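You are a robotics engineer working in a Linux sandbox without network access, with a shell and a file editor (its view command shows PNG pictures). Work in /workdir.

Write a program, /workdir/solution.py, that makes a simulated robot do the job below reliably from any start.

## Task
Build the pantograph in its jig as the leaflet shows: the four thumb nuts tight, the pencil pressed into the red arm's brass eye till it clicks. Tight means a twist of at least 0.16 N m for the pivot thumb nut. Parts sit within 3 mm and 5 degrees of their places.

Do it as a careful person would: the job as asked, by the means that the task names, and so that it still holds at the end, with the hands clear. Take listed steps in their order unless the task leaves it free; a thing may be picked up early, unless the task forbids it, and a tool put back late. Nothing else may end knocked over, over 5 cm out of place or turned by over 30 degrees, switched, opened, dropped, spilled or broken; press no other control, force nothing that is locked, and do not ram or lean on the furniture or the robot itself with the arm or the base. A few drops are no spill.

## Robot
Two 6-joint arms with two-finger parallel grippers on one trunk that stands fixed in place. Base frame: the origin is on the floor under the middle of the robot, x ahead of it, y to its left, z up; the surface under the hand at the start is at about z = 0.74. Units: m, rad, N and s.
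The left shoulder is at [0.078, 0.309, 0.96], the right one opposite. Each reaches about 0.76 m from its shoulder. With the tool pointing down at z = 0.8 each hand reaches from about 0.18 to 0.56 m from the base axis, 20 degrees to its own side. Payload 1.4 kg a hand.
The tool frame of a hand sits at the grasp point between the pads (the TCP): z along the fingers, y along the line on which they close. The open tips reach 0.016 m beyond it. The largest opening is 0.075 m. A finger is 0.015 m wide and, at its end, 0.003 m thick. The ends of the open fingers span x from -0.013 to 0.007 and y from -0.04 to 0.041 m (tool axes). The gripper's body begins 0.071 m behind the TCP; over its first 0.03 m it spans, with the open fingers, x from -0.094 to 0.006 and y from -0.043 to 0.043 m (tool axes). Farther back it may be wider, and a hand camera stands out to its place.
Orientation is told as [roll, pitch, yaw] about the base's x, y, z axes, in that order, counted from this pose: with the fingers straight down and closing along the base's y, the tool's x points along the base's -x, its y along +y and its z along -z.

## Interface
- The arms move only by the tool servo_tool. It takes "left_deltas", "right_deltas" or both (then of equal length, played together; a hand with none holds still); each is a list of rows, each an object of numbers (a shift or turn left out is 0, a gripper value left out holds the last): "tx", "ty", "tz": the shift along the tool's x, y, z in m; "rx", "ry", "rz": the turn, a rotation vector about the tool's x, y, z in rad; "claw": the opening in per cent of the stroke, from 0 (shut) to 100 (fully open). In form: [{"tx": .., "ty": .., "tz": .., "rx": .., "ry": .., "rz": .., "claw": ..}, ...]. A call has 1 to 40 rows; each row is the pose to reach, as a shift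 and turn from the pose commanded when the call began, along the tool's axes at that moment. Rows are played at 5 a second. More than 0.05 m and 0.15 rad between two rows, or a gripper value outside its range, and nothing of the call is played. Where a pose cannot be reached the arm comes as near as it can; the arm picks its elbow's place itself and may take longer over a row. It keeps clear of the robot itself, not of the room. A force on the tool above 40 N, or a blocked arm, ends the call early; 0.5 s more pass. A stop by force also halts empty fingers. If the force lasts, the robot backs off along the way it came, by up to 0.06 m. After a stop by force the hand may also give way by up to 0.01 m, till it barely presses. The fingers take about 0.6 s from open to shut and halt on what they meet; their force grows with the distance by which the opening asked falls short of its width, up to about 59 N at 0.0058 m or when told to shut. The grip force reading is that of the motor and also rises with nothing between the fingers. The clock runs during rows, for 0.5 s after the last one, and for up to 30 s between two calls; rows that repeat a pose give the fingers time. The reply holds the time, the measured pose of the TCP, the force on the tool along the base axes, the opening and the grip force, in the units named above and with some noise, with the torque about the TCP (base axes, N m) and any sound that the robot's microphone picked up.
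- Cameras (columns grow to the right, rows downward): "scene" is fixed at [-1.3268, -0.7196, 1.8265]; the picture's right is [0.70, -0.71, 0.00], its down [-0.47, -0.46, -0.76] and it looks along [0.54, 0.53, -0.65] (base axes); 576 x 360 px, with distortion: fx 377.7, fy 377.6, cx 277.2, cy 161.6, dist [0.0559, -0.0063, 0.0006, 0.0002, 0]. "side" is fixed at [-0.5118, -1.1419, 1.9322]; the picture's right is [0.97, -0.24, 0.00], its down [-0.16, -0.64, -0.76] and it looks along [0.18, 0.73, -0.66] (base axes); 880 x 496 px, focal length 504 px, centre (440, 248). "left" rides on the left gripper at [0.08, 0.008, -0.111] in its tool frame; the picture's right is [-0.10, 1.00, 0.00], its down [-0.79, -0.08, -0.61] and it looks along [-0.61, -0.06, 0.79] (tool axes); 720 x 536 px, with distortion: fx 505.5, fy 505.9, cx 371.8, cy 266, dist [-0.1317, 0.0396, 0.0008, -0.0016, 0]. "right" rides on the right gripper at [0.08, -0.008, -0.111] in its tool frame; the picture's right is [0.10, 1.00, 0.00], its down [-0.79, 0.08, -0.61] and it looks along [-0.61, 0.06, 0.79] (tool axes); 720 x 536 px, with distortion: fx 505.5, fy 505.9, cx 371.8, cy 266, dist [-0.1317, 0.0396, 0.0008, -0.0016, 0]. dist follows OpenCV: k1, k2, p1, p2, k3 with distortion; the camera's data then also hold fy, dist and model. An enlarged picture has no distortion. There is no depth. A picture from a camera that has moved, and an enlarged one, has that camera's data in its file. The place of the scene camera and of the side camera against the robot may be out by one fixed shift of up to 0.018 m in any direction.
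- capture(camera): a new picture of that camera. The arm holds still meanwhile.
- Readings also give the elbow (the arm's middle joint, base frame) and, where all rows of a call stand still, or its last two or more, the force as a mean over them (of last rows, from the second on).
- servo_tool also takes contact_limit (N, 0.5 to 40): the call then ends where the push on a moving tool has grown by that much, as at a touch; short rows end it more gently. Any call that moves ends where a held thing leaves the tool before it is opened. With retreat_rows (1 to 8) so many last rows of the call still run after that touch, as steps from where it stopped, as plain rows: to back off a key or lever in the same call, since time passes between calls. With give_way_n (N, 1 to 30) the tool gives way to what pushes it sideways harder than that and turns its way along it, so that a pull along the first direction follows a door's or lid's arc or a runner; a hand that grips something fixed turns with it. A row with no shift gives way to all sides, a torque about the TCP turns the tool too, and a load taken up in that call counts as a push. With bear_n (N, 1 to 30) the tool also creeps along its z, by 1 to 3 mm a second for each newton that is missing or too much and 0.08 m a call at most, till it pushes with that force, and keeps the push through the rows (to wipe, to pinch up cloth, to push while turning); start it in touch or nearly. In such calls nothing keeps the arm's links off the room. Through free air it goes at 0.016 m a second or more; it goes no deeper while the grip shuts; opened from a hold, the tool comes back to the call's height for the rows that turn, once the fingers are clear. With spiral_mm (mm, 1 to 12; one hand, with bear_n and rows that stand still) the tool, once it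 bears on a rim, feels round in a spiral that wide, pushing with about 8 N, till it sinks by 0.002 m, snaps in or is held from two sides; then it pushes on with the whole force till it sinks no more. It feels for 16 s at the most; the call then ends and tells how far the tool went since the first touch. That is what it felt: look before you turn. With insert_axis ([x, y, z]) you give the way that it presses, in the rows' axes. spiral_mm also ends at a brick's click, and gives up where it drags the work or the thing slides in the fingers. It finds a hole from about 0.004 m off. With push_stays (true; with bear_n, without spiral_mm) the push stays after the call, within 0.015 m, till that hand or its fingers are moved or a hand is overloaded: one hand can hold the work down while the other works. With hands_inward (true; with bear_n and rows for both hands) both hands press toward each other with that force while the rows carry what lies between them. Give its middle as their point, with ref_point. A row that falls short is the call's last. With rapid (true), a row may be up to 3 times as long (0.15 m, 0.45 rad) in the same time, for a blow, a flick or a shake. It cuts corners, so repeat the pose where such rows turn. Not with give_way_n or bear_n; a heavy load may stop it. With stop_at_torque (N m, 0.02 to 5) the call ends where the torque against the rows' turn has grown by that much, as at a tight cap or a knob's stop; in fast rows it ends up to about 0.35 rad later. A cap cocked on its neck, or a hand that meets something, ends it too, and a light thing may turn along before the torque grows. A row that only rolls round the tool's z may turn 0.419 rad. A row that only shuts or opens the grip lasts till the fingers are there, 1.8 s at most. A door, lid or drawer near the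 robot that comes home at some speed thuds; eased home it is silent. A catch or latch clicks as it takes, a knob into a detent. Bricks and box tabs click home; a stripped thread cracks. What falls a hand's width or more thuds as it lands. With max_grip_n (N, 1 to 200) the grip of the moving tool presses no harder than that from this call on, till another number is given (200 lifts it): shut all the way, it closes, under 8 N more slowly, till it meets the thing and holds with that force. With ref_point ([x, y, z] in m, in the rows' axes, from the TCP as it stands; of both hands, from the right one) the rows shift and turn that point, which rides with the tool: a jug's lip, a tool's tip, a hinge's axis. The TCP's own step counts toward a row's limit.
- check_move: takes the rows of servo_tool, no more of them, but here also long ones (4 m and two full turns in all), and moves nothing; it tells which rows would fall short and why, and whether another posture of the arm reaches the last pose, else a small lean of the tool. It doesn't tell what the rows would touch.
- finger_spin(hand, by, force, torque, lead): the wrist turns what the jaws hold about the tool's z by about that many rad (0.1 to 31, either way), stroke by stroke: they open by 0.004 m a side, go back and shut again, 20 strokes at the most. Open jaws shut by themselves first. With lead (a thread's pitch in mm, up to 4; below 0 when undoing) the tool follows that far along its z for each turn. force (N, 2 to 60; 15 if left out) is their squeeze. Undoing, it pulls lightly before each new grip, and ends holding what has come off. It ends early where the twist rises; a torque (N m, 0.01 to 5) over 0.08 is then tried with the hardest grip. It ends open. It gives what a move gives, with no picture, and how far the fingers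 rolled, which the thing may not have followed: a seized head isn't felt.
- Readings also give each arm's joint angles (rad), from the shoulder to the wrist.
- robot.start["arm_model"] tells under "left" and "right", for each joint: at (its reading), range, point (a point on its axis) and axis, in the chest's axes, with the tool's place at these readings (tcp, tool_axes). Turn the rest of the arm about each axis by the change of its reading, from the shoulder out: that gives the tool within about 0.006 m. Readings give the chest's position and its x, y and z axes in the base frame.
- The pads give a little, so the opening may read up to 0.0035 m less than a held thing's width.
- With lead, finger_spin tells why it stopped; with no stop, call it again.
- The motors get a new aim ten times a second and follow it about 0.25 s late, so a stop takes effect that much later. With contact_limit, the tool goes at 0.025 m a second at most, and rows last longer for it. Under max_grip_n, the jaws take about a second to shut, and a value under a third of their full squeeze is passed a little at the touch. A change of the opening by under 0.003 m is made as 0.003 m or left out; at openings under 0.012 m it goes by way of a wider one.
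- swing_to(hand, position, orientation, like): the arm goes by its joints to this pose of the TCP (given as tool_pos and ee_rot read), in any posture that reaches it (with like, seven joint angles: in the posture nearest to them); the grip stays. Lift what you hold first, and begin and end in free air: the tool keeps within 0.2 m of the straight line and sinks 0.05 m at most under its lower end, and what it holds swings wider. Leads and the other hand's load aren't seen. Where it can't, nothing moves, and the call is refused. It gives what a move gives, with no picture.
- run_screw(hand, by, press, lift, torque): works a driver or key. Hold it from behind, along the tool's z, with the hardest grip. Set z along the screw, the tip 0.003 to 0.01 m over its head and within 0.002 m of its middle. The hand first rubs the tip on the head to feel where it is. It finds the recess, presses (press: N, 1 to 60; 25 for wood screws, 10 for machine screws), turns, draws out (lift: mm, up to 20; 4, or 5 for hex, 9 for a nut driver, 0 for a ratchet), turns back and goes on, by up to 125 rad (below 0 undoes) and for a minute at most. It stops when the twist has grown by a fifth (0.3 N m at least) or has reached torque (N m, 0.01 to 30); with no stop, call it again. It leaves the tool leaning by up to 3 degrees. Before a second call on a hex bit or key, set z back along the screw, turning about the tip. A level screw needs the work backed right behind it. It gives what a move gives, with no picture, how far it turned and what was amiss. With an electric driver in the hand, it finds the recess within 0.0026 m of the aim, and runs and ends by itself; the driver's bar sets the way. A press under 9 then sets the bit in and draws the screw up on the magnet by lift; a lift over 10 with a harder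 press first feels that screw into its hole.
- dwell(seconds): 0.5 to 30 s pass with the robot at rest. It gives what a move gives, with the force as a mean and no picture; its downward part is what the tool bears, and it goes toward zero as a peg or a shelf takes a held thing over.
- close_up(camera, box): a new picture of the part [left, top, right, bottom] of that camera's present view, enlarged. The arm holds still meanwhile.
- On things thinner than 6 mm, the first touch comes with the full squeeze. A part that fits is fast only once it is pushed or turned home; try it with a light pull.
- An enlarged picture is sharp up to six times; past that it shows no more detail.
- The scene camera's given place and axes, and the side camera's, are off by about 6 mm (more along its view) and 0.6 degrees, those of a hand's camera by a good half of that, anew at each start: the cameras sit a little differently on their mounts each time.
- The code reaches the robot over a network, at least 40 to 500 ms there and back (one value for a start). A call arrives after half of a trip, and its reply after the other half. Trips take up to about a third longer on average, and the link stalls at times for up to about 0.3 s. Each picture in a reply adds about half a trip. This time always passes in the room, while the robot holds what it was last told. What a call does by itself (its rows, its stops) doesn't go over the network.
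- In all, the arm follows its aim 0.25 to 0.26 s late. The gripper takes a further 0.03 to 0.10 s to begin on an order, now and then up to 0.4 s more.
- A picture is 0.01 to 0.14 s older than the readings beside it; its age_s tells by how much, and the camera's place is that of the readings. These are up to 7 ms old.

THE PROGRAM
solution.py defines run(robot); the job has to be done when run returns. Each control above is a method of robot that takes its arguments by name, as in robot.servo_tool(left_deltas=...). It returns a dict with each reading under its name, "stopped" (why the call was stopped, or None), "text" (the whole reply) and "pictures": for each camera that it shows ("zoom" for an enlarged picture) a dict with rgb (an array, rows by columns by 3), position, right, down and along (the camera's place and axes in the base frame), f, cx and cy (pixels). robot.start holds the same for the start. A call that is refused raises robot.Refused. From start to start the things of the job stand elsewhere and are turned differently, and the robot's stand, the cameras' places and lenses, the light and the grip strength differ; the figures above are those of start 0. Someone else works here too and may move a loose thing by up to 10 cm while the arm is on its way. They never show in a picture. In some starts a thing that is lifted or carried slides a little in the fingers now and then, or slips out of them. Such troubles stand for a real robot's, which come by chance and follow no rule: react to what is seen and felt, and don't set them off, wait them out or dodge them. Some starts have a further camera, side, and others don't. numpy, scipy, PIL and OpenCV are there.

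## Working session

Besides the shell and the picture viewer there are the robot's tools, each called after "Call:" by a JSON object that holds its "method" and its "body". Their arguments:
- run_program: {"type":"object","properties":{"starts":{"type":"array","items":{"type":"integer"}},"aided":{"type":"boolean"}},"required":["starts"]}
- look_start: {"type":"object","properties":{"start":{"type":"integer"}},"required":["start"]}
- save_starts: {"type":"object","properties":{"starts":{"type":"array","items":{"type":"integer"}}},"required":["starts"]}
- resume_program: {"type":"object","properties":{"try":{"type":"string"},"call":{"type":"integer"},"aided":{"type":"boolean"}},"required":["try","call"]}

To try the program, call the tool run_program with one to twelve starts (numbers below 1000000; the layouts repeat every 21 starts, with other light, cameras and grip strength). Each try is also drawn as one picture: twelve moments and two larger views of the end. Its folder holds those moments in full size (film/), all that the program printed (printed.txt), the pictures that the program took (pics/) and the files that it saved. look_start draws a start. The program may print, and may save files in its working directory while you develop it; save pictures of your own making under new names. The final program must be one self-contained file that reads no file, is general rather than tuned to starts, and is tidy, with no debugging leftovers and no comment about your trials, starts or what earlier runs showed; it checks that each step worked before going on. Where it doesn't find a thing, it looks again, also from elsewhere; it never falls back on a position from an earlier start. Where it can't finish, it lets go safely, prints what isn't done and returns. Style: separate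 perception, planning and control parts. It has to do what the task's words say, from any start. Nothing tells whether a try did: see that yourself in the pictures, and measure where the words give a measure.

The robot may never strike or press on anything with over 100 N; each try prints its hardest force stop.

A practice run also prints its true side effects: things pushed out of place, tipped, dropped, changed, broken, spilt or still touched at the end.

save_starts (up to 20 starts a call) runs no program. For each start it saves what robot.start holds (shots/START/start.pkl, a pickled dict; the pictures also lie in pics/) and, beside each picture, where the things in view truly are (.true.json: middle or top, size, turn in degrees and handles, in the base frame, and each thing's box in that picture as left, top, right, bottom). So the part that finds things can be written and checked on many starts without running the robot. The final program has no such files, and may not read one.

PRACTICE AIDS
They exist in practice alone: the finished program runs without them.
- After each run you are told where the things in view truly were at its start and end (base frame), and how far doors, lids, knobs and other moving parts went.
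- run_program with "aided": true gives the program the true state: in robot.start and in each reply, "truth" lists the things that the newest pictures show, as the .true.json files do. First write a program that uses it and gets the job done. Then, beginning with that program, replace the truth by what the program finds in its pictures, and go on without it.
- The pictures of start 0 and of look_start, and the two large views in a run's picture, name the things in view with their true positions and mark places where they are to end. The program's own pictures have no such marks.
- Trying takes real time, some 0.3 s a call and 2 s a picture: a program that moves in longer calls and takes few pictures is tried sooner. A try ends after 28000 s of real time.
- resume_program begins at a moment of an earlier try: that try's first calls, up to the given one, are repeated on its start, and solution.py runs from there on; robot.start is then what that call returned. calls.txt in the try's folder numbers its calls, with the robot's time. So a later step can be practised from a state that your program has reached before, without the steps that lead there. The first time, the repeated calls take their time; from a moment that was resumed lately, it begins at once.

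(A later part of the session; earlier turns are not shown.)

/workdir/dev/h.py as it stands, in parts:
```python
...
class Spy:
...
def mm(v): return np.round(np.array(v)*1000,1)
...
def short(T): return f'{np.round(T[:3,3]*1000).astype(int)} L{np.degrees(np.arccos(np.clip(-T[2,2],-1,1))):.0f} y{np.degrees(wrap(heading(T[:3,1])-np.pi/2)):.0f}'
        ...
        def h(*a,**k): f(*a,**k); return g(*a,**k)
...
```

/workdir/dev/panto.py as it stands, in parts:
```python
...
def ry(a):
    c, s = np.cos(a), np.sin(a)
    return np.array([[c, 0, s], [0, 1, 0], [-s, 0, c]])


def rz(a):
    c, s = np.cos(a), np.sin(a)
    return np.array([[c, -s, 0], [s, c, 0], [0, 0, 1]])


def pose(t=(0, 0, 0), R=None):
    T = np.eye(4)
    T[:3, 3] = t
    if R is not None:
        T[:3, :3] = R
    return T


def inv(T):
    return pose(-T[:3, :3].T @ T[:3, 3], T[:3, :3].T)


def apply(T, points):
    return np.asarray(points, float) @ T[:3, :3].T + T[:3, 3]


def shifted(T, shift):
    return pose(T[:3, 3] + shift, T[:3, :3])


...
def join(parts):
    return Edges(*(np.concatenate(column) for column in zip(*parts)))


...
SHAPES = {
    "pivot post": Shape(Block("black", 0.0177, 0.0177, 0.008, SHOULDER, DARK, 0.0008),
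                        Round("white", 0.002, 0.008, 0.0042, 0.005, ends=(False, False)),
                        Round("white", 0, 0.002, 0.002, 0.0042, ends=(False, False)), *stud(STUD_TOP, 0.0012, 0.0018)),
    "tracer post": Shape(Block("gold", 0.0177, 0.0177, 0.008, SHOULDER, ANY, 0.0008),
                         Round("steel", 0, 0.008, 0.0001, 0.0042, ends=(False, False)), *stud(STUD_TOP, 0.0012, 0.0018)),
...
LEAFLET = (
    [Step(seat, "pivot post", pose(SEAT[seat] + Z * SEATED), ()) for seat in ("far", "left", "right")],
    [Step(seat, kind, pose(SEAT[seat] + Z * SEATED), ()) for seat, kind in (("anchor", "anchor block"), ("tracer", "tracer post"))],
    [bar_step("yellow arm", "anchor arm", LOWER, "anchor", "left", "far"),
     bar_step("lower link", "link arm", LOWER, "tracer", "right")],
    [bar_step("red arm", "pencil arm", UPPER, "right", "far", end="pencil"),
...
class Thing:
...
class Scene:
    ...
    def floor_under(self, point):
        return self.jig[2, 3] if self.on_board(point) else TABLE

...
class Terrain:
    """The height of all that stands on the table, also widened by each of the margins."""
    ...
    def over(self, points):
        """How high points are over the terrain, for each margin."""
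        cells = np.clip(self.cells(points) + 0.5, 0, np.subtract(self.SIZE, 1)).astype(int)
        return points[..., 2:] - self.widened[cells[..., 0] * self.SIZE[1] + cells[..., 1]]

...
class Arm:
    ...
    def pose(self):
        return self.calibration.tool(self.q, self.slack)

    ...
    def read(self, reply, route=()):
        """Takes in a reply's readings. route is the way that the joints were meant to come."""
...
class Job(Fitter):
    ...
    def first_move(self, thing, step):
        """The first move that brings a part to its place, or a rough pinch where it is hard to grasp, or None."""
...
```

```bash
cd /workdir; cat src/40_parts.py src/50_scene.py
```

```text
# ----------------------------------------------------------------------------
# Perception: finding loose things by their colours and outlines
# ----------------------------------------------------------------------------

# Limits on the logarithms of a pixel's light, red, blue (each over green) and cyan (blue over red),
# all against the table's. A material may have several sets of limits.
MATERIALS = {
    "black": ({"light": (-9, -0.25), "red": (0.09, 0.38), "blue": (-0.05, 0.4)},
              {"light": (-9, -0.62), "red": (0.01, 0.54), "blue": (-0.22, 0.4), "cyan": (-9, 0.08)}),
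    "white": ({"light": (-0.4, 9), "red": (0.1, 0.37), "blue": (-0.04, 0.4)},),
    "steel": ({"light": (-0.6, 9), "red": (0.08, 0.38), "blue": (-0.05, 0.4)},),
    "teal": ({"light": (-9, 0.3), "cyan": (0.075, 0.7), "red": (-0.7, 0.05), "blue": (-0.06, 0.28)},
             {"light": (-0.5, 0.45), "cyan": (-0.03, 0.7), "red": (-0.1, 0.13), "blue": (0.07, 0.25)}),
    "blue": ({"red": (-0.9, 0.12), "blue": (0.28, 9)},),
    "red": ({"red": (0.6, 9), "blue": (-0.09, 0.4)},),
    "yellow": ({"light": (0, 9), "red": (0.08, 0.5), "blue": (-9, -0.24)},),
    "gold": ({"red": (0.1, 1.0), "blue": (-9, -0.45)}, {"red": (0.08, 0.42), "blue": (-9, -0.27)}),
    "brown": ({"light": (-9, 0.2), "red": (0.47, 0.85), "blue": (-0.55, -0.08)},),
    "wood": ({"light": (-0.4, 9), "red": (0.15, 0.52), "blue": (-0.27, -0.04)},),
    "table": ({"light": (-0.7, 9), "red": (-0.08, 0.09), "blue": (-0.14, 0.09), "cyan": (-0.2, 0.1)},),
}
USUAL_TABLE = np.array([115, 148, 125])
Finding = namedtuple("Finding", "kind pose score")
Match = namedtuple("Match", "gain cover pose")


def table_colour(picture):
    colours = picture.smooth[::4, ::4][picture.hidden[::4, ::4] == 0]
    red, green, blue = colours.T
    table = colours[(green > 1.1 * red) & (green > 1.02 * blue) & (blue > 0.85 * red) & (green > 50)]
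    return np.median(table, 0) if len(table) > 600 else None


class Materials(dict):
    """For each material, how well each pixel fits it: from 0 to 1, and 0 where hidden."""

    def __init__(self, picture, table):
        red, green, blue = np.log((picture.smooth + 4) / (table + 4)).astype(np.float32).transpose(2, 0, 1)
        glare = np.clip((picture.smooth[..., 1] - 215) / 40, 0, 1)
        self.channels = {"light": green, "red": red - green, "blue": (blue - green) * (1 + 0.7 * glare), "cyan": blue - red}
        self.visible = (picture.hidden == 0).astype(np.float32)

    def __missing__(self, stuff):
        fits = [np.minimum.reduce([np.minimum(self.channels[name] - low, high - self.channels[name])
                                   / (0.25 if name == "light" else 0.06) for name, (low, high) in limits.items()])
                for limits in MATERIALS[stuff]]
        self[stuff] = np.clip(0.5 + np.maximum.reduce(fits), 0, 1) * self.visible
        return self[stuff]


def window(image, low, high):
    """A part of an image, with zeros beyond its border."""
    return cv2.warpAffine(image, np.array([[1.0, 0, -low[0]], [0, 1, -low[1]]]), tuple(map(int, high - low)),
                          flags=cv2.INTER_NEAREST)


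def match_outline(picture, materials, shape, T, reach=0, firmness=100):
    """How well a shape covers its materials, at the best shift within reach pixels, and its pose there."""
    pieces = [(piece.stuff, piece.solid.at(T)) for piece in shape.pieces if piece.solid]
    middle = pieces[0][1].middle
    rim = int(np.clip(0.004 * picture.scale(middle), 3, 14))
    at = np.clip(picture.project(apply(T, shape.corners)), -300, 1000)
    low, high = at.min(0).astype(int) - rim - 1, at.max(0).astype(int) + rim + 2
    labels = np.zeros((high - low)[::-1], np.uint8)
    stuffs = list(dict.fromkeys(stuff for stuff, _ in pieces))
    for stuff, solid in sorted(pieces, key=lambda piece: -norm(piece[1].middle - picture.eye)):
        outline = cv2.convexHull(((picture.project(solid.corners) - low) * 4).round().astype(np.int32))
        cv2.fillConvexPoly(labels, outline, 1 + stuffs.index(stuff), shift=2)
    gain = 0
    ground = np.maximum(*(window(materials[stuff], low - reach, high + reach) for stuff in ("table", "wood")))
    for label, stuff in enumerate(stuffs, 1):
        inside = (labels == label).astype(np.float32)
        around = cv2.dilate(inside, np.ones((2 * rim + 1, 2 * rim + 1), np.uint8)) * (labels == 0)
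        image = window(materials[stuff], low - reach, high + reach)
        gain += (cv2.matchTemplate(image, inside - 0.4 * around, cv2.TM_CCORR)
                 - 0.5 * cv2.matchTemplate(ground * (1 - image), inside, cv2.TM_CCORR))
    _, best, _, place = cv2.minMaxLoc(gain)
    point = picture.nearest(picture.project(middle) + place - reach, middle, firmness)
    return Match(best, best / (1 + np.count_nonzero(labels)), shifted(T, point - middle))


def surrounded(picture, materials, centre, radius, stuff):
    """The share of a material on a visible circle of pixels."""
    pixels = centre + radius * ring_edges(0, 1, 48).point[:, :2]
    shown = picture.shows(pixels)
    return picture.sample(materials[stuff], pixels)[shown].sum() / max(shown.sum(), 20)


@functools.cache
def resting_poses(kind, astray):
    """The ways in which a thing may rest on a floor at z = 0, with its main piece over the origin."""
    steps = np.arange(24) * np.pi / 12
    turns = [rz(a) for a in steps[:{"thumb nut": 1, "pencil": 0, "post holder": 12}.get(kind, 6)]]
    tilts = {"pivot post": (1.57, 1.05), "tracer post": (1.57, 1.05), "anchor block": (1.57,), "pencil": (1.75, 1.35)}
    turns += [rz(a) @ ry(tilt) for a in steps for tilt in tilts.get(kind, ())]
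    if kind == "thumb nut" and astray:
        turns += [ry(np.pi)] + [rz(a) @ ry(1.57) for a in steps]
    shape = SHAPES[kind]
    return [pose(-R @ shape.solids[0].middle * (1, 1, 0) - Z * (shape.corners @ R[2]).min(), R) for R in turns]


def in_own_axes(T, shift, turn, about):
    """The covariance of T's twist, from deviations in the base's axes at one of its points."""
    carry = adjoint(inv(T) @ pose(apply(T, about)))
    return carry @ spread(shift, turn) @ carry.T


def refine(picture, shape, T, reach, tilt, shift=0.01, rise=0.0004):
    covariance = in_own_axes(T, (shift, shift, rise), (tilt, tilt, 0.2), shape.solids[0].middle)
    return fit_edges([(picture, shape.edges)], T, covariance, narrowing(reach, 3 * shape.roughness * picture.scale(T[:3, 3])))


def blobs(mask, thinnest=3):
    mask = cv2.morphologyEx(mask.astype(np.uint8), cv2.MORPH_OPEN, np.ones((thinnest, thinnest), np.uint8))
    count, labels, stats, centres = cv2.connectedComponentsWithStats(mask)
    return [(labels == k, stats[k], centres[k]) for k in np.argsort(-stats[:, 4])[:40] if k and stats[k, 4] > 40]


def rate(picture, materials, kind, fit):
    """How much a fitted pose explains, and how far it can be believed."""
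    shape = SHAPES[kind]
    shown = picture.shows(picture.project(apply(fit.pose, shape.corners))).mean()
    rare = 0.3 < fit.pose[2, 2] < 0.9 or (kind == "anchor block" and fit.pose[2, 2] < 0.9)
    match = match_outline(picture, materials, shape, fit.pose, 1)
    return (match.gain * (0.5 + fit.support) * (0.85 if rare else 1),
            Finding(kind, fit.pose, min(0.5 * (match.cover + fit.support * shown), 0.25 + fit.support)))


def best_pose(picture, materials, kind, rests, pixel, floor, reach):
    """Tries the ways of resting for a thing whose main piece shows near a pixel."""
    shape, matches = SHAPES[kind], []
    for rest in rests:
        point = picture.on_level(pixel, floor + apply(rest, shape.solids[0].middle)[2])[0]
        matches.append(match_outline(picture, materials, shape, shifted(rest, (*point[:2], floor)), reach))
    matches.sort(key=lambda match: -match.gain)
    if matches[0].cover < 0.3:
        return None
    tried = matches[:2]
    for upright in (1, 0, -1):
        tried += [m for m in matches[2:] if abs(m.pose[2, 2] - upright) < 0.3 and m.gain > 0.75 * matches[0].gain][:1]
    scale = picture.scale(matches[0].pose[:3, 3])
    fits = [refine(picture, shape, m.pose, max(3, 0.0025 * scale), 0.02 if abs(m.pose[2, 2]) > 0.9 else 0.08) for m in tried]
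    return max((rate(picture, materials, kind, fit) for fit in fits), key=lambda rated: rated[0])[1]


def find_compact(picture, materials, kind, floor_at, known, astray):
    """Finds things of a kind that is about as long as wide. floor_at maps a pixel to the floor under it."""
    shape, found, seeds = SHAPES[kind], [], []
    main = shape.solids[0]
    explained = np.zeros_like(picture.hidden)
    for solid in known:
        picture.paint(explained, solid.corners, 2)
    for thinnest in (3, 3, *(int(picture.f[0] / parts) | 1 for parts in (75, 46))):
        mask = (materials[shape.pieces[0].stuff] > 0.5) & (explained == 0)
        for _, (_, _, width, height, area), centre in blobs(mask, thinnest):
            floor, ground = floor_at(centre)
            size = picture.scale(picture.on_level(centre, floor)[0]) * main.radius
            if not 0.4 < area / size ** 2 < 9 or max(width, height) > 8 * size:
                continue
            ground = "brown" if kind == "pencil in stand" else ground
            if ground is None or surrounded(picture, materials, centre, max(width, height) / 2 + 0.3 * size, ground) < 0.2:
                continue
            if any(norm(centre - seed) < 0.25 * size for seed in seeds):
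                continue
            seeds.append(centre)
            reach = int(max(0.5 * size, max(width, height) / 2 - 0.5 * size))
            finding = best_pose(picture, materials, kind, resting_poses(kind, astray), centre, floor, reach)
            if finding and finding.score > (0.62 if kind == "thumb nut" else 0.55):
                found.append(finding)
                picture.paint(explained, apply(finding.pose, shape.corners), 3)
    return found


def guess_bar(picture, stuff, pixels, half, top):
    """The pose of a level arm with its top at a given height that covers some pixels, and the share of it that shows."""
    points = picture.on_level(pixels, top - 0.001)
    middle = np.median(points, 0)
    for _ in range(3):
        _, sizes, axes = np.linalg.svd(points - points.mean(0), full_matrices=False)
        aside = abs((points - middle) @ axes[1])
        points, middle = points[aside <= max(0.013, np.median(aside))], points.mean(0)
    length, width = sizes[:2] / np.sqrt(len(points))
    if length < 0.014 or not 0.003 < width < 0.009:
        return None
    axis = -axes[0] * np.sign(axes[0, 0])
    along = np.arange(-0.35, 0.35, 0.002)
    track = picture.project(middle + axis * along[:, None, None] + axes[1] * np.array([-0.0055, 0.0055])[:, None])
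    dazzled = picture.colours(track).max((1, 2)) > 245
    profile = np.maximum(2 * picture.sample(stuff, track).max(1), dazzled) - 1
    profile *= picture.shows(track).all(1)
    apart = abs(along - along[:, None])
    score = (np.where(apart < half, 1, -1.0 * (apart < half + 0.02)) * profile).sum(1)
    best = score.argmax()
    if (score > score[best] - 1.5).sum() > 8 or score[best] < 22:
        return None
    T = pose((middle + axis * along[best]) * (1, 1, 0) + Z * (top - ARM_THICKNESS), rz(heading(axis)))
    return T, score[best] * 0.001 / half


def refine_bar(picture, shape, T, reach, rise, slope):
    covariance = in_own_axes(T, (0.01, 0.01, rise), (0, 0, 0.2), shape.middle) + spread(0, (0.006 + 0.3 * slope, slope, 0))
    scale = picture.scale(T[:3, 3])
    return fit_edges([(picture, shape.edges)], T, covariance, narrowing(reach * scale, 3 * shape.roughness * scale))


def find_bars(picture, materials, kind, floor_under, astray):
    """Finds the arms of a kind. They lie on their rest; one that has gone astray may lie at any height and slope."""
    shape, found = SHAPES[kind], []
    stuff, half = materials[shape.pieces[0].stuff] * (picture.hidden == 0), shape.pieces[0].half[0]
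    ways = [(REST_TOP, 0.0004, 0.01)] + [(TABLE + height, 0.004, 0.1) for height in np.arange(6 * astray) * 0.01]
    for mask, _, _ in blobs(stuff > 0.5)[:4]:
        options = []
        for bottom, rise, slope in ways:
            guess = guess_bar(picture, stuff, np.argwhere(mask)[::7, ::-1], half, bottom + ARM_THICKNESS)
            if guess is None:
                continue
            fit = refine_bar(picture, shape, guess[0], 0.003, rise, slope)
            underside = apply(fit.pose, np.outer((-0.8, 0, 0.8), X * half))
            if fit.support - slope > 0.6 and all(point[2] > floor_under(point) - 0.003 for point in underside):
                options.append((fit.support - slope, fit, guess[1]))
        if options:
            _, fit, share = max(options, key=lambda option: option[0])
            T = fit.pose
            if kind == "pencil arm":
                ends = picture.project(apply(T, [[(x, y, ARM_THICKNESS) for y in (-0.006, 0.006)] for x in (PITCH, -PITCH)]))
                red = (2 * picture.sample(stuff, ends).mean(1) - 1) * picture.shows(ends).all(1)
                T = T @ pose(R=rz(np.pi * (red[0] > red[1] + 0.5)))
            found.append(Finding(kind, T, fit.support * min(1.0, 0.5 + 0.6 * share)))
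    return found

# ----------------------------------------------------------------------------
# Perception: the scene as it is known, kept up to date from the hand cameras
# ----------------------------------------------------------------------------

class Thing:
    def __init__(self, kind, T, score=1.0):
        self.kind, self.pose, self.score = kind, T, score
        self.seat, self.misses = None, 0

    @property
    def shape(self):
        return SHAPES[self.kind]

    @property
    def solids(self):
        return self.shape.at(self.pose)

    @property
    def middle(self):
        return self.solids[0].middle

    def matches(self, finding):
        apart = apply(inv(self.pose), apply(finding.pose, self.shape.solids[0].middle)) - self.shape.solids[0].middle
        return finding.kind == self.kind and norm(apart * ((0.1, 1, 1) if self.kind in BARS else 1)) < 0.016


def pixel_doubt(picture, T, covariance, points):
    """How far, in pixels, the visible points of a body may lie from where they are expected."""
    at = picture.project(apply(T, points))
    J = np.stack([picture.project(apply(T @ from_twist(d * 1e-5), points)) - at for d in np.eye(6)], -1) / 1e-5
    variance = np.einsum("nak,kl,nal->n", J, covariance, J)[picture.shows(at)]
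    return float(np.sqrt(np.percentile(variance, 80))) if len(variance) else 0.0


class Scene:
    GRID = np.stack(np.meshgrid(np.arange(-0.348, 0.65, 0.004), np.arange(-0.748, 0.95, 0.004), -JIG_THICKNESS,
                                indexing="ij"), -1)[:, :, 0]

    def __init__(self):
        self.jig = None
        self.things, self.astray = [], set()
        self.table_colours = {}
        self.seen_table, self.seen_white = np.zeros((2, *self.GRID.shape[:2]), bool)

    def loose(self, *kinds):
        return sorted((thing for thing in self.things if thing.kind in kinds and thing.seat is None),
                      key=lambda thing: -thing.score)

    def seated(self, seat):
        return next((thing for thing in self.things if thing.seat == seat), None)

    def on_board(self, point):
        place = apply(inv(self.jig), point)[:2]
        return bool((BOARD[0, :2] < place).all() and (place < BOARD[2, :2]).all())

    def floor_under(self, point):
        return self.jig[2, 3] if self.on_board(point) else TABLE

    def fixtures(self):
        """The jig, its prop, and the rails under the arms that lie on their rest."""
        solids = SHAPES["board"].at(self.jig @ pose(BOARD.mean(0))) + SHAPES["prop"].at(self.jig @ PROP)
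        for thing in self.loose(*BARS):
            if not self.on_board(thing.middle):
                solids += [SHAPES["rail"].solids[0].at(thing.pose @ pose(X * x)) for x in (-0.045, 0.045)]
        return solids

    def paper(self):
        """The cells of the table that the leaflet covers."""
        covered = self.seen_white & ~self.seen_table & (self.GRID[..., 0] > BOARD[2, 0] + 0.02)
        covered = cv2.morphologyEx(covered.astype(np.uint8), cv2.MORPH_CLOSE, np.ones((15, 15), np.uint8))
        return cv2.morphologyEx(covered * ~self.seen_table, cv2.MORPH_OPEN, np.ones((13, 13), np.uint8)) > 0

    def view(self, arm, data):
        """A picture from where the camera truly is, with the gripper masked."""
        arm.calibration.drift(arm.q)
        picture, tool = Picture(data, arm.calibration.camera(arm.q, arm.slack)), arm.pose
        if arm.held:
            arm.held.pose = tool @ arm.hold
        return picture.without([solid.at(tool) for solid in fingers(arm.opening) + [RAIL]], picture.f[0] / 100)

    def materials(self, arm, picture):
        colour = table_colour(picture) if picture.dist.any() or arm.name not in self.table_colours else None
        if colour is not None:
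            self.table_colours[arm.name] = colour
        return Materials(picture, self.table_colours.get(arm.name, USUAL_TABLE))

    def locate_hand(self, arm, picture):
        """Corrects the arm's calibration, and the picture's pose, by the jig's edges."""
        calibration, found = arm.calibration, None
        edges = jig_edges([thing.seat for thing in self.things])
        if self.jig is None:
            found = detect_jig(picture)
            if found is None:
                return False
            self.jig = pose([*found.pose[:2, 3], TABLE + JIG_THICKNESS], rz(heading(found.pose[:, 0])))
        H = calibration.sensitivity(arm.q, arm.slack, self.jig)
        covariance = calibration.doubt(H) + spread(0.0001, 0.0003)
        reach, guess = 2.5 * pixel_doubt(picture, self.jig, covariance, edges.point), self.jig
        if found or calibration.last_fix is None or reach > picture.f[0] / 12:
            found = found or detect_jig(picture)
            if found is None:
                return False
            reach, guess = 4, found.pose
        hiding = [solid for thing in self.things for solid in thing.solids] + SHAPES["prop"].at(self.jig @ PROP)
        fit = fit_edges([(picture.without(hiding, picture.f[0] / 120), lambda eye: edges)], guess, covariance,
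                        narrowing(max(reach, picture.f[0] / 80)), self.jig)
        if fit.support < 0.6 or fit.count < 25:
            return False
        calibration.learn(H, covariance, to_twist(inv(self.jig) @ fit.pose), fit.information)
        calibration.last_fix = fit
        picture.pose = self.jig @ inv(fit.pose) @ picture.pose
        return True

    def floor_at(self, picture, pixel):
        """The height and the material of what a small thing at a pixel would stand on."""
        point = picture.on_level(pixel, self.jig[2, 3] + 0.004)[0]
        place = apply(inv(self.jig), point)[:2]
        if self.on_board(point):
            return self.jig[2, 3], "wood"
        return TABLE, "table" if (WORK_AREA[0] < place).all() and (place < WORK_AREA[1]).all() else None

    def detect(self, arm, picture, materials, kinds):
        """Finds loose things of some kinds. Large ones come first, as their colours also fit smaller ones."""
        board, prop = self.fixtures()[:2]
        picture, floor_at = picture.without(blockers=[board]), functools.partial(self.floor_at, picture)
        known = [prop] + [solid for thing in self.things if thing.seat or thing is arm.held for solid in thing.solids]
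        found = [finding for kind in BARS if kind in kinds or kind == "anchor arm"
                 for finding in find_bars(picture.without(known[1:]), materials, kind, self.floor_under, kind in self.astray)]
        known += [solid for thing in self.loose(*BARS) for solid in thing.solids]
        for kind in ("post holder", "pencil in stand", "anchor block", "tracer post", "pivot post", "thumb nut", "pencil"):
            if kind in kinds:
                others = [solid for finding in found if finding.kind != "post holder"
                          for solid in SHAPES[finding.kind].at(finding.pose)]
                found += find_compact(picture, materials, kind, floor_at, known + others, kind in self.astray)
        return [self.sunk(picture, finding) for finding in found]

    def search(self, arm, picture, kinds):
        """Takes in the things of some kinds that a picture shows, and returns them. Drops those that have gone."""
        materials = self.materials(arm, picture)
        found, seen = self.detect(arm, picture, materials, kinds), []
        for thing in self.loose(*kinds):
            if thing is not arm.held and not any(map(thing.matches, found)) and self.has_gone(thing, picture, materials):
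                self.things.remove(thing)
        for finding in found:
            distance = norm(finding.pose[:3, 3] - picture.eye)
            score = finding.score - 0.3 * distance
            if distance > 0.5:
                continue
            known = next((thing for thing in self.things if thing.matches(finding)), None)
            if known is None:
                known = Thing(finding.kind, finding.pose, score)
                self.things.append(known)
            if known.seat is None and known is not arm.held and score > known.score - 0.03:
                known.pose, known.score = finding.pose, score
                seen.append(known)
        pixels = picture.project(apply(self.jig, self.GRID))
        shown = picture.shows(pixels)
        self.seen_table |= shown & (picture.sample(materials["table"], pixels) > 0.9)
        self.seen_white |= shown & (picture.sample(materials["white"], pixels) > 0.6)
        return seen

    def sunk(self, picture, finding):
        """A post that seems to stand over a socket stands lower, with its foot in it or, if square to it, its block."""
        if finding.kind not in POSTS or finding.pose[2, 2] < 0.9:
            return finding
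        middle = apply(finding.pose, SHAPES[finding.kind].solids[0].middle)
        square_on = abs(wrap(heading((inv(self.jig) @ finding.pose)[:, 0]), np.pi / 2)) < 0.1
        point = picture.on_level(picture.project(middle), middle[2] - (0.016 if square_on else 0.008))[0]
        sockets = apply(self.jig, [SEAT[seat] for seat in POST_SEATS])
        if abs(sockets - point)[:, :2].max(1).min() > 0.007:
            return finding
        return finding._replace(pose=shifted(finding.pose, point - middle))

    def has_gone(self, thing, picture, materials):
        others = [solid for other in self.things if other is not thing for solid in other.solids]
        if picture.without(blockers=others).sees(apply(thing.pose, thing.shape.skin)).mean() < 0.8:
            return False
        reach = int(0.005 * picture.scale(thing.middle))
        return match_outline(picture, materials, thing.shape, thing.pose, reach).cover < 0.3

    def measure(self, picture, materials, thing):
        """Fits a loose thing near where it is known, as this camera sees it. None if it is hidden."""
        others = [solid for other in self.things if other is not thing for solid in other.solids]
        picture, scale = picture.without(blockers=others + self.fixtures()[:1]), picture.scale(thing.middle)
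        if picture.sees(apply(thing.pose, thing.shape.skin)).mean() < (0.1 if thing.kind in BARS else 0.35):
            return None
        if thing.kind in BARS:
            if thing.kind not in self.astray:
                return refine_bar(picture, thing.shape, thing.pose, 0.005, 0.002, 0.01)
            sight = unit(thing.middle - picture.eye)
            return max((refine_bar(picture, thing.shape, shifted(thing.pose, sight * farther), 0.005, 0.004, 0.06)
                        for farther in (0, -0.008, 0.008, -0.016, 0.016)), key=lambda fit: fit.merit)
        match = match_outline(picture, materials, thing.shape, thing.pose, int(0.012 * scale), firmness=2)
        return max((refine(picture, thing.shape, T, 0.002 * scale, 0.04, 0.003, 0.002) for T in (match.pose, thing.pose)),
                   key=lambda fit: fit.merit)

    def doubt(self, thing):
        """A thing that is missed again and again is dropped."""
        thing.score, thing.misses = thing.score - 0.15, thing.misses + 1
        if thing.score < 0.25 and thing in self.things:
            self.things.remove(thing)

    def behind_work(self, picture, thing):
        """A picture in which the jig and the other parts in it block the view."""
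        others = [solid for other in self.things if other is not thing and (other.seat or other.kind in BARS)
                  for solid in other.solids]
        return picture.without(blockers=others + self.fixtures()[:1])

    def measure_seated(self, picture, thing, place):
        """Fits a thing in its place, at the height at which it fits best."""
        picture = self.behind_work(picture, thing)
        scale, fits = picture.scale(place[:3, 3]), []
        for rise in (0, 0.003, 0.006, 0.009, 0.014):
            T = shifted(place, Z * rise)
            slant = 0.01 if thing.kind in BARS else 0.03
            covariance = in_own_axes(T, (0.0007, 0.0007, 0.002), slant, thing.shape.middle)
            fits.append(fit_edges([(picture, thing.shape.edges)], T, covariance,
                                  narrowing(max(0.0025 * scale, 5), 3 * thing.shape.roughness * scale)))
        return max(fits, key=lambda fit: fit.support * min(fit.count, 30))

    def occupant(self, arm, pictures, peg):
        """Fits a peg that sits in its socket, leans in it or is perched on its rim, to views from several sides."""
        place, scale, fits = peg.pose, pictures[0].scale(peg.middle), []
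        mouth = place[:3, 3] * (1, 1, 0) + Z * self.jig[2, 3]
        views = [(self.behind_work(picture, peg), peg.shape.edges) for picture in pictures]
        ways = ((0, 0, 0, 0), (0.003, 0, 0.12, 0), (0.006, 0, 0.3, 0), (0.008, 0.004, 0, 0), (0.008, 0.003, 0, 0.4), (0.008, 0.003, 0, -0.4))
        for (rise, shift, tilt, yaw), out in itertools.product(ways, ring_edges(0, 1, 8).point @ rz(np.pi / 8) @ place[:3, :3].T):
            T = turned(shifted(place, Z * rise + out * shift), np.cross(Z, out) * tilt, mouth) @ pose(R=rz(yaw))
            covariance = in_own_axes(T, 0.002, (0.08, 0.08, 0.25), apply(inv(T), mouth))
            fits.append(fit_edges(views, T, covariance, narrowing(0.003 * scale, 0.0008 * scale)))
        fit = max(fits, key=lambda fit: fit.merit)
        cover = max(match_outline(picture, self.materials(arm, picture), peg.shape, fit.pose, 2).cover for picture in pictures)
        if fit.support < 0.6 or cover < 0.5:
            return None
        peg.pose = fit.pose
        self.things = [thing for thing in self.things if thing.seat or not thing.matches(peg)] + [peg]
        return peg


def tool_picture(arm, data):
    """A picture in the tool's frame."""
    calibration = arm.calibration
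    return Picture(data, calibration.mount @ from_twist(calibration.x[Calibration.CAMERA])).without([RAIL])


def locate_fingers(arm, pictures):
    """Corrects the camera's mount by the fingers' edges in pairs of a picture and the opening."""
    views = [(tool_picture(arm, data), lambda eye, edges=finger_edges(opening): edges) for data, opening in pictures]
    H = np.zeros((6, 36))
    H[:, Calibration.CAMERA] = -adjoint(views[0][0].pose)
    covariance = arm.calibration.doubt(H) + spread(0.0001, 0.0003)
    fit = fit_edges(views, np.eye(4), covariance, (24, 16, 12, 8, 5, 3, 2, 2), noise=0.8)
    if fit.support > 0.6:
        arm.calibration.learn(H, covariance, to_twist(fit.pose), fit.information)
    return fit.support > 0.6


def locate_held(arm, data):
    """Fits the held thing's pose in the tool's frame. It can slide and swing between the pads, and a round one can roll."""
    shape, hold, grasp = arm.held.shape, arm.hold, arm.grasp
    pads = fingers(grasp.width + 0.0008)
    picture = tool_picture(arm, data).without(pads if arm.held.kind in POSTS else (), 4, pads)
    pad = apply(hold, grasp.point)
    across = hold[:3, 0] if arm.held.kind in BARS else unit(np.cross(Y, pad - picture.eye))
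    scale = picture.scale(hold[:3, 3])

    def fit_from(slide, swing, shift, turn):
        covariance = in_own_axes(hold, (shift, 0.0004, shift), (0.008, turn, 0.008), grasp.point)
        covariance[5, 5] += (0.12 * grasp.round * (arm.held.kind in PEGS)) ** 2
        guess = shifted(turned(hold, Y * swing, pad), across * slide)
        return fit_edges([(picture, shape.edges)], guess, covariance, narrowing(0.004 * scale, 3 * shape.roughness * scale), hold)

    def merit(fit):
        return fit.merit * np.exp(-(norm(rotvec(fit.pose[:3, :3] @ hold[:3, :3].T)) / 0.6) ** 2)

    near = fit_from(0, 0, 0.0015, 0.05)
    swings = (0,) if near.support > 0.7 else (0, -0.2, 0.2, -0.4, 0.4)
    far = max((fit_from(slide, swing, 0.004, 0.2) for slide in np.linspace(-0.01, 0.01, 5) for swing in swings), key=merit)
    return far if merit(far) > 1.1 * near.merit and far.support > min(0.78, near.support + 0.22) and far.count > 18 else near
```

```bash
cd /workdir; cat > dev/pl.py <<'EOF'
exec(open('/workdir/dev/h.py').read())
import time
def load(run,step):
    L=[l for l in open(f'/workdir/runs/{run}/printed.txt') if 'STEP '+step+'\n' in l][0]
    n=int(L[1:].split()[0]); return pickle.load(open(f'/workdir/runs/{run}/ck_{n}.pkl','rb'))[1]
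rng=np.random.default_rng(1)
def chain(job,t,step):
    out=[]
    for k in range(5):
        t0=time.time(); m=job.first_move(t,step); dt=time.time()-t0
        if m is None: out.append('NONE'); break
        out.append(f"{m.arm.name[0]}{'F' if m.final else 'P' if m.goal is None else 'R'} c{m.cost:.0f} s{m.strain:.0f} w{m.grasp.width*1000:.0f} {short(t.pose@m.grasp.tool).split(']')[1]}->{m.goal is not None and short(m.goal@m.grasp.tool).split(']')[1]} {dt:.1f}s")
        if m.final or m.goal is None: break
        t.pose=m.goal
    return ' | '.join(out)
steps={s.name:s for g in LEAFLET for s in g}
for run in sys.argv[1:]:
  for kind,stepname,R in (('anchor block','anchor',ry(np.pi/2)),('thumb nut','left nut',ry(np.pi)),('thumb nut','left nut',ry(np.pi/2)),('pencil','pencil',ry(1.35)),('pencil','pencil',ry(1.75)),('tracer post','tracer',ry(1.57)),('pivot post','right',ry(1.05))):
    job=load(run,stepname); job.misses=0; S=job.scene
    for trial in range(3):
        S.things=[t for t in S.things if not(t.kind==kind and t.seat is None) and not(kind=='pencil' and 'pencil in' in t.kind)]
        for _ in range(100):
            p=apply(S.jig,(rng.uniform(-0.05,0.2),rng.uniform(-0.3,0.3),0))
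            T=pose(p*(1,1,0),rz(rng.uniform(0,6.3))@R); T=shifted(T,Z*(S.floor_under(p)-apply(T,SHAPES[kind].corners)[:,2].min()))
            if Terrain(S).over(apply(T,SHAPES[kind].skin))[:,1].min()>-0.001: break
        t=Thing(kind,T); S.things.append(t)
        print(run,kind,round(R[2,2],2),mm(apply(inv(S.jig),p)).astype(int)[:2],chain(job,t,steps[stepname]),flush=True)
EOF
python dev/pl.py 050_start70 050_start72
```

```text
050_start70 anchor block 0.0 [ 187 -112] lF c8 s4 w32  L48 y-27-> L42 y-86 0.2s
050_start70 anchor block 0.0 [156 -54] rR c9 s1 w32  L46 y18-> L44 y-86 1.0s | rF c3 s0 w32  L20 y4-> L20 y94 0.2s
050_start70 anchor block 0.0 [-43 152] rP c11 s2 w32  L20 y104->False 80.1s
050_start70 thumb nut -1.0 [   0 -142] lR c23 s2 w26  L58 y-44-> L32 y64 2.1s | lF c11 s1 w26  L41 y64-> L49 y64 1.1s
050_start70 thumb nut -1.0 [190 134] lR c22 s1 w26  L54 y-60-> L36 y64 2.1s | lF c11 s1 w26  L41 y64-> L49 y64 1.1s
050_start70 thumb nut -1.0 [  19 -203] rR c31 s4 w26  L46 y110-> L44 y-86 2.1s | lF c13 s4 w26  L46 y-86-> L44 y64 1.1s
050_start70 thumb nut 0.0 [  79 -230] rP c11 s2 w16  L20 y-37->False 36.4s
050_start70 thumb nut 0.0 [-40  17] rP c13 s4 w28  L47 y6->False 41.0s
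050_start70 thumb nut 0.0 [  98 -143] rF c4 s1 w26  L36 y-57-> L54 y19 0.2s
050_start70 pencil 0.22 [ 146 -185] rF c4 s1 w8  L23 y-70-> L54 y64 0.2s
050_start70 pencil 0.22 [  -2 -251] rF c3 s0 w8  L23 y-51-> L54 y64 0.2s
050_start70 pencil 0.22 [165 225] lR c8 s0 w8  L3 y-10-> L10 y34 1.2s | rF c4 s1 w8  L41 y34-> L49 y-56 0.2s
050_start70 pencil -0.18 [  18 -295] rF c5 s2 w8  L38 y53-> L62 y-71 0.2s
050_start70 pencil -0.18 [130 201] lR c8 s0 w16  L20 y-78-> L10 y34 1.2s | rF c4 s1 w8  L41 y34-> L49 y-56 0.2s
050_start70 pencil -0.18 [ 190 -209] rF c5 s1 w8  L38 y-6-> L62 y-71 0.2s
050_start70 tracer post 0.0 [173 -46] rR c10 s0 w18  L10 y33-> L10 y94 2.5s | rF c7 s2 w6  L42 y-86-> L48 y94 0.2s
050_start70 tracer post 0.0 [ -8 -74] rF c7 s2 w6  L42 y114-> L48 y94 0.2s
050_start70 tracer post 0.0 [ 122 -192] rR c10 s0 w18  L10 y-37-> L10 y94 2.4s | rF c7 s2 w6  L42 y-86-> L48 y94 0.2s
050_start70 pivot post 0.5 [ -48 -142] rR c9 s0 w18  L10 y-28-> L20 y64 2.6s | lF c6 s1 w6  L32 y-116-> L58 y4 0.2s
050_start70 pivot post 0.5 [-23  79] rF c5 s0 w6  L8 y137-> L68 y94 0.2s
050_start70 pivot post 0.5 [166  79] lR c9 s0 w18  L20 y-68-> L10 y34 2.5s | lF c6 s0 w6  L32 y34-> L58 y4 0.1s
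050_start72 anchor block 0.0 [35 26] lF c5 s2 w32  L40 y71-> L50 y-92 0.2s
050_start72 anchor block 0.0 [ 199 -154] lF c6 s2 w6  L48 y-87-> L42 y-92 0.2s
050_start72 anchor block 0.0 [55 99] lF c6 s3 w32  L58 y-15-> L32 y-2 0.2s
050_start72 thumb nut -1.0 [ 96 203] lR c22 s1 w26  L54 y-23-> L36 y58 2.3s | lF c11 s1 w26  L41 y58-> L49 y58 1.2s
050_start72 thumb nut -1.0 [  28 -112] lR c23 s2 w26  L54 y-47-> L36 y58 2.4s | lF c11 s1 w26  L41 y58-> L49 y58 1.2s
050_start72 thumb nut -1.0 [192 164] lR c22 s1 w26  L54 y-44-> L36 y58 2.2s | lF c11 s1 w26  L41 y58-> L49 y58 1.2s
050_start72 thumb nut 0.0 [122   0] lP c11 s2 w16  L20 y-55->False 45.5s
050_start72 thumb nut 0.0 [  72 -172] rP c11 s2 w16  L20 y-34->False 42.8s
050_start72 thumb nut 0.0 [ 76 171] lF c7 s4 w26  L44 y106-> L46 y-32 0.1s
050_start72 pencil 0.22 [160 -66] rR c9 s1 w16  L13 y-8-> L0 y-92 1.0s | rF c4 s1 w8  L46 y88-> L44 y88 0.2s
050_start72 pencil 0.22 [39 84] rF c5 s1 w8  L15 y-42-> L62 y-77 0.2s
050_start72 pencil 0.22 [45  2] lR c8 s0 w16  L13 y6-> L0 y-122 1.0s | rF c4 s1 w8  L46 y58-> L44 y88 0.2s
050_start72 pencil -0.18 [ 73 283] lR c8 s1 w16  L20 y-77-> L10 y28 1.0s | rF c4 s1 w8  L41 y28-> L49 y-62 0.2s
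050_start72 pencil -0.18 [ 199 -142] rR c8 s1 w16  L0 y126-> L10 y88 1.0s | rF c4 s1 w8  L46 y88-> L44 y88 0.2s
050_start72 pencil -0.18 [ 61 -76] rR c7 s0 w16  L10 y-8-> L0 y58 1.0s | rF c4 s1 w8  L46 y58-> L44 y88 0.2s
050_start72 tracer post 0.0 [ -18 -166] rR c10 s0 w18  L0 y23-> L0 y88 2.0s | rF c7 s2 w6  L42 y-92-> L48 y88 0.2s
050_start72 tracer post 0.0 [ 46 175] rR c13 s1 w6  L20 y38-> L20 y88 2.1s | rF c7 s2 w6  L42 y-92-> L48 y88 0.2s
050_start72 tracer post 0.0 [165 139] rR c11 s0 w18  L28 y37-> L28 y88 2.0s | rF c7 s2 w6  L42 y-92-> L48 y88 0.2s
050_start72 pivot post 0.5 [ 21 169] lF c3 s1 w18  L25 y91-> L35 y-92 0.1s
050_start72 pivot post 0.5 [-31 277] lR c9 s0 w18  L10 y15-> L20 y-62 2.0s | rF c6 s0 w6  L32 y118-> L58 y-2 0.1s
050_start72 pivot post 0.5 [143  17] lF c4 s1 w18  L25 y-139-> L35 y-92 0.1s
```

Call:
{"method": "run_program", "body": {"starts": [82,83,84,85,86,87,88,89,90,91,92,93]}}

```text
start 82: the program ran to its end; ended at 1799 s after 850 calls; force stops 0; side effects: none; picture: runs/051_start82/film.png
truly, at the start (base frame, m): pivot post middle [0.483, -0.29, 0.749], turned 143.0 degrees; tracer post middle [0.441, -0.268, 0.749], turned -165.0 degrees; pivot post middle [0.382, -0.414, 0.767], turned 170.0 degrees; pivot post middle [0.444, -0.322, 0.767], turned -84.0 degrees; anchor block middle [0.756, -0.304, 0.763], turned -36.0 degrees; anchor arm middle [0.402, 0.289, 0.759], turned 156.0 degrees; link arm middle [0.418, 0.325, 0.759], turned 156.0 degrees; pencil arm middle [0.434, 0.362, 0.759], turned 156.0 degrees; link arm middle [0.45, 0.399, 0.759], turned 156.0 degrees; pivot thumb nut middle [0.361, -0.287, 0.747], turned 154.0 degrees; pivot thumb nut middle [0.347, -0.165, 0.747], turned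 49.0 degrees; pivot thumb nut middle [0.354, -0.368, 0.747], turned -51.0 degrees; pivot thumb nut middle [0.457, -0.287, 0.747], turned 7.0 degrees; pantograph pencil middle [0.447, -0.414, 0.783], turned -77.0 degrees; pencil stand middle [0.447, -0.414, 0.762], turned -77.0 degrees; post holder middle [0.565, -0.355, 0.749], turned -90.0 degrees
truly, at the end (base frame, m): pivot post middle [0.5, -0.11, 0.771], turned -92.0 degrees; tracer post middle [0.393, -0.02, 0.771], turned -2.0 degrees; pivot post middle [0.607, -0.02, 0.771], turned -180.0 degrees; pivot post middle [0.5, 0.07, 0.771], turned -91.0 degrees; anchor block middle [0.393, 0.16, 0.767], turned 0.0 degrees; anchor arm middle [0.5, 0.07, 0.777], turned 140.0 degrees; link arm middle [0.446, 0.025, 0.783], turned -140.0 degrees; pencil arm middle [0.501, -0.11, 0.783], turned -140.0 degrees; link arm middle [0.447, -0.065, 0.777], turned 140.0 degrees; pivot thumb nut middle [0.5, -0.11, 0.793], turned 145.0 degrees; pivot thumb nut middle [0.393, -0.02, 0.793], turned 45.0 degrees; pivot thumb nut middle [0.607, -0.02, 0.793], turned -12.0 degrees; pivot thumb nut middle [0.5, 0.07, 0.793], turned 5.0 degrees; pantograph pencil middle [0.394, -0.2, 0.786], turned -45.0 degrees; pencil stand middle [0.447, -0.414, 0.762], turned -76.0 degrees; side upright middle [0.51, 0.585, 0.845], turned -90.0 degrees
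                                                                                                                                                                                                                                                                                                                                                                                                                                                                                                                                                                                                                                                                                                                                                                                                                                                                                                                                                                                                                                                                                                                                                                                                                                                                                                                                                                                                                                                                                                                                                                                                                                                                                                                                                                                                                                                                                                                                                                                                                                                                                                                                                                                                                                                                                                                                                                                                                                                                                                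                                                                RESULT 1799s {'right': 1} undone []

start 83: the program ran to its end; ended at 1581 s after 764 calls; force stops 0; side effects: none; picture: runs/051_start83/film.png
truly, at the start (base frame, m): pivot post middle [0.569, -0.437, 0.767], turned -4.0 degrees; tracer post middle [0.311, -0.311, 0.749], turned -28.0 degrees; pivot post middle [0.657, -0.36, 0.767], turned 87.0 degrees; pivot post middle [0.357, -0.411, 0.767], turned -166.0 degrees; anchor block middle [0.643, -0.216, 0.763], turned 168.0 degrees; anchor arm middle [0.505, 0.305, 0.759], turned 180.0 degrees; link arm middle [0.505, 0.345, 0.759], turned 180.0 degrees; pencil arm middle [0.505, 0.385, 0.759], turned 180.0 degrees; link arm middle [0.505, 0.425, 0.759], turned 180.0 degrees; pivot thumb nut middle [0.52, -0.409, 0.747], turned -149.0 degrees; pivot thumb nut middle [0.457, -0.276, 0.747], turned 166.0 degrees; pivot thumb nut middle [0.543, -0.2, 0.747], turned 10.0 degrees; pivot thumb nut middle [0.323, -0.092, 0.747], turned 163.0 degrees; pantograph pencil middle [0.465, -0.395, 0.783], turned -90.0 degrees; pencil stand middle [0.465, -0.395, 0.762], turned -90.0 degrees; arm rest middle [0.505, 0.365, 0.748], turned -90.0 degrees
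truly, at the end (base frame, m): pivot post middle [0.5, 0.12, 0.771], turned 90.0 degrees; tracer post middle [0.393, 0.03, 0.771], turned -2.0 degrees; pivot post middle [0.5, -0.06, 0.771], turned 88.0 degrees; pivot post middle [0.607, 0.03, 0.771], turned -90.0 degrees; anchor block middle [0.392, 0.21, 0.767], turned -90.0 degrees; anchor arm middle [0.5, 0.12, 0.777], turned 140.0 degrees; link arm middle [0.447, -0.015, 0.777], turned 140.0 degrees; pencil arm middle [0.5, -0.06, 0.783], turned -140.0 degrees; link arm middle [0.446, 0.075, 0.783], turned -140.0 degrees; pivot thumb nut middle [0.393, 0.03, 0.793], turned -129.0 degrees; pivot thumb nut middle [0.5, 0.12, 0.793], turned -180.0 degrees; pivot thumb nut middle [0.5, -0.06, 0.793], turned -89.0 degrees; pivot thumb nut middle [0.607, 0.03, 0.793], turned 155.0 degrees; pantograph pencil middle [0.393, -0.151, 0.786], turned -45.0 degrees; pencil stand middle [0.466, -0.395, 0.762], turned -90.0 degrees; brass thumb nut middle [0.405, 0.61, 0.747], turned -90.0 degrees
                                                                                                                                                                                                                                                                                                                                                                                                                                                                                                                                                                                                                                                                                                                                                                                                                                                                                                                                                                                                                                                                                                                                                                                                                                                                                                                                                                                              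                                                                                                                                                                                                                                                                                                                                                                                                                                                                                                                                                                                                                                                                                                                                                                                                                                                                                                                                                                                                                                                                                                                                                                            RESULT 1580s {} undone []

start 84: the program ran to its end; ended at 1555 s after 850 calls; force stops 0; side effects: none; picture: runs/051_start84/film.png
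truly, at the start (base frame, m): pivot post middle [0.655, -0.379, 0.767], turned -139.0 degrees; tracer post middle [0.404, -0.336, 0.749], turned -14.0 degrees; pivot post middle [0.451, -0.109, 0.779], turned 30.0 degrees; pivot post middle [0.617, 0.023, 0.767], turned -125.0 degrees; anchor block middle [0.289, -0.43, 0.763], turned -24.0 degrees; anchor arm middle [0.43, 0.278, 0.759], turned 168.0 degrees; link arm middle [0.439, 0.318, 0.759], turned 168.0 degrees; pencil arm middle [0.447, 0.357, 0.759], turned 168.0 degrees; link arm middle [0.456, 0.396, 0.759], turned 168.0 degrees; pivot thumb nut middle [0.624, -0.248, 0.747], turned 178.0 degrees; pivot thumb nut middle [0.614, -0.308, 0.747], turned 130.0 degrees; pivot thumb nut middle [0.32, -0.314, 0.747], turned -70.0 degrees; pivot thumb nut middle [0.27, -0.158, 0.747], turned 70.0 degrees; pantograph pencil middle [0.381, -0.446, 0.783], turned -97.0 degrees; side upright middle [0.46, 0.585, 0.845], turned -90.0 degrees; brass thumb nut middle [0.355, 0.56, 0.747], turned -90.0 degrees
truly, at the end (base frame, m): pivot post middle [0.45, 0.07, 0.771], turned -92.0 degrees; tracer post middle [0.343, -0.02, 0.771], turned 89.0 degrees; pivot post middle [0.45, -0.11, 0.771], turned -2.0 degrees; pivot post middle [0.557, -0.02, 0.771], turned -91.0 degrees; anchor block middle [0.343, 0.16, 0.767], turned -180.0 degrees; anchor arm middle [0.45, 0.07, 0.777], turned 140.0 degrees; link arm middle [0.396, -0.065, 0.777], turned 140.0 degrees; pencil arm middle [0.449, -0.11, 0.783], turned -140.0 degrees; link arm middle [0.396, 0.025, 0.783], turned -140.0 degrees; pivot thumb nut middle [0.557, -0.02, 0.793], turned 175.0 degrees; pivot thumb nut middle [0.343, -0.02, 0.793], turned 140.0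 degrees; pivot thumb nut middle [0.45, 0.07, 0.793], turned -106.0 degrees; pivot thumb nut middle [0.45, -0.11, 0.793], turned -32.0 degrees; pantograph pencil middle [0.342, -0.2, 0.786], turned -60.0 degrees; side upright middle [0.46, 0.585, 0.845], turned -90.0 degrees; pencil stand middle [0.381, -0.445, 0.762], turned -96.0 degrees
                                                                                                                                                                                                                                                                                                                                                                                                                                                                                                                                                                                                                                                                                                                                                                                                                                                                                                                                                                                                                                                                                                                                                                                                                                                                                                                                                                                                                                                                                                                                                                                                                                                                                                                                                                                                                                                                                                                                                                                                                                                                                                                                          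                                                                                                                                                                                                                                                                                                                                                                                                                                RESULT 1554s {} undone []

start 85: the program ran to its end; ended at 1728 s after 833 calls; force stops 0; side effects: none; picture: runs/051_start85/film.png
truly, at the start (base frame, m): pivot post middle [0.662, -0.073, 0.767], turned -110.0 degrees; tracer post middle [0.331, -0.348, 0.749], turned 130.0 degrees; pivot post middle [0.404, -0.282, 0.767], turned -15.0 degrees; pivot post middle [0.644, -0.43, 0.767], turned -164.0 degrees; anchor block middle [0.619, -0.208, 0.763], turned -94.0 degrees; anchor arm middle [0.414, 0.329, 0.759], turned 166.0 degrees; link arm middle [0.424, 0.368, 0.759], turned 166.0 degrees; pencil arm middle [0.433, 0.407, 0.759], turned 166.0 degrees; link arm middle [0.442, 0.446, 0.759], turned 166.0 degrees; pivot thumb nut middle [0.371, -0.326, 0.747], turned 71.0 degrees; pivot thumb nut middle [0.301, -0.415, 0.747], turned -74.0 degrees; pivot thumb nut middle [0.51, -0.214, 0.747], turned 128.0 degrees; pivot thumb nut middle [0.734, -0.313, 0.747], turned -58.0 degrees; pantograph pencil middle [0.457, -0.427, 0.783], turned -82.0 degrees; arm rest middle [0.428, 0.388, 0.748], turned -104.0 degrees; post holder middle [0.515, -0.305, 0.749], turned -90.0 degrees
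truly, at the end (base frame, m): pivot post middle [0.45, -0.06, 0.771], turned -92.0 degrees; tracer post middle [0.343, 0.03, 0.771], turned 88.0 degrees; pivot post middle [0.45, 0.12, 0.771], turned 88.0 degrees; pivot post middle [0.557, 0.03, 0.771], turned 179.0 degrees; anchor block middle [0.343, 0.21, 0.767], turned 0.0 degrees; anchor arm middle [0.45, 0.119, 0.777], turned 140.0 degrees; link arm middle [0.396, -0.015, 0.777], turned 140.0 degrees; pencil arm middle [0.449, -0.06, 0.783], turned -140.0 degrees; link arm middle [0.396, 0.075, 0.783], turned -140.0 degrees; pivot thumb nut middle [0.557, 0.03, 0.793], turned 71.0 degrees; pivot thumb nut middle [0.45, 0.12, 0.793], turned 9.0 degrees; pivot thumb nut middle [0.45, -0.06, 0.793], turned 63.0 degrees; pivot thumb nut middle [0.343, 0.03, 0.793], turned -42.0 degrees; pantograph pencil middle [0.342, -0.149, 0.786], turned -30.0 degrees; side upright middle [0.46, 0.635, 0.845], turned -90.0 degrees; pencil stand middle [0.457, -0.427, 0.762], turned -82.0 degrees
                                                                                                                                                                                                                                                                                                                                                                                                                                                                                                                                                                                                                                                                                                                                                                                                                                                                                                                                                                                                                                                                                                                                                                                                                                                                                                                                                                                                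                                                                                                                                                                                                                                                                                                                                                                                                                                                                                                                                                                                                                                                                                                                                                                                                                                                                                                                                                                                                                                                                                                                                             RESULT 1728s {'red arm': 1, 'upper link': 1} undone []

start 86: the program ran to its end; ended at 489 s after 242 calls; force stops 0; side effects: none; picture: runs/051_start86/film.png
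truly, at the start (base frame, m): pivot post middle [0.759, -0.074, 0.767], turned -139.0 degrees; tracer post middle [0.423, -0.196, 0.749], turned 96.0 degrees; pivot post middle [0.65, -0.066, 0.767], turned -115.0 degrees; pivot post middle [0.592, -0.122, 0.767], turned 155.0 degrees; anchor block middle [0.4, -0.285, 0.763], turned -13.0 degrees; anchor arm middle [0.466, 0.417, 0.759], turned 156.0 degrees; link arm middle [0.482, 0.453, 0.759], turned 156.0 degrees; pencil arm middle [0.498, 0.49, 0.759], turned 156.0 degrees; link arm middle [0.514, 0.527, 0.759], turned 156.0 degrees; pivot thumb nut middle [0.335, 0.046, 0.747], turned -175.0 degrees; pivot thumb nut middle [0.676, -0.265, 0.747], turned -5.0 degrees; pivot thumb nut middle [0.351, -0.163, 0.747], turned 162.0 degrees; pivot thumb nut middle [0.341, -0.045, 0.747], turned -148.0 degrees; pantograph pencil middle [0.494, -0.315, 0.783], turned -65.0 degrees; pencil stand middle [0.494, -0.315, 0.762], turned -65.0 degrees
truly, at the end (base frame, m): pivot post middle [0.759, -0.074, 0.767], turned -139.0 degrees; tracer post middle [0.423, -0.196, 0.749], turned 96.0 degrees; pivot post middle [0.5, 0.22, 0.771], turned -90.0 degrees; pivot post middle [0.607, 0.13, 0.771], turned 180.0 degrees; anchor block middle [0.4, -0.285, 0.763], turned -13.0 degrees; anchor arm middle [0.466, 0.417, 0.759], turned 156.0 degrees; link arm middle [0.482, 0.453, 0.759], turned 156.0 degrees; pencil arm middle [0.498, 0.49, 0.759], turned 156.0 degrees; link arm middle [0.514, 0.527, 0.759], turned 156.0 degrees; pivot thumb nut middle [0.335, 0.046, 0.747], turned -175.0 degrees; pivot thumb nut middle [0.676, -0.265, 0.747], turned -5.0 degrees; pivot thumb nut middle [0.351, -0.163, 0.747], turned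 162.0 degrees; pivot thumb nut middle [0.341, -0.045, 0.747], turned -148.0 degrees; pantograph pencil middle [0.494, -0.315, 0.783], turned -65.0 degrees; arm rest middle [0.49, 0.472, 0.748], turned -114.0 degrees; pencil stand middle [0.494, -0.315, 0.762], turned -65.0 degrees
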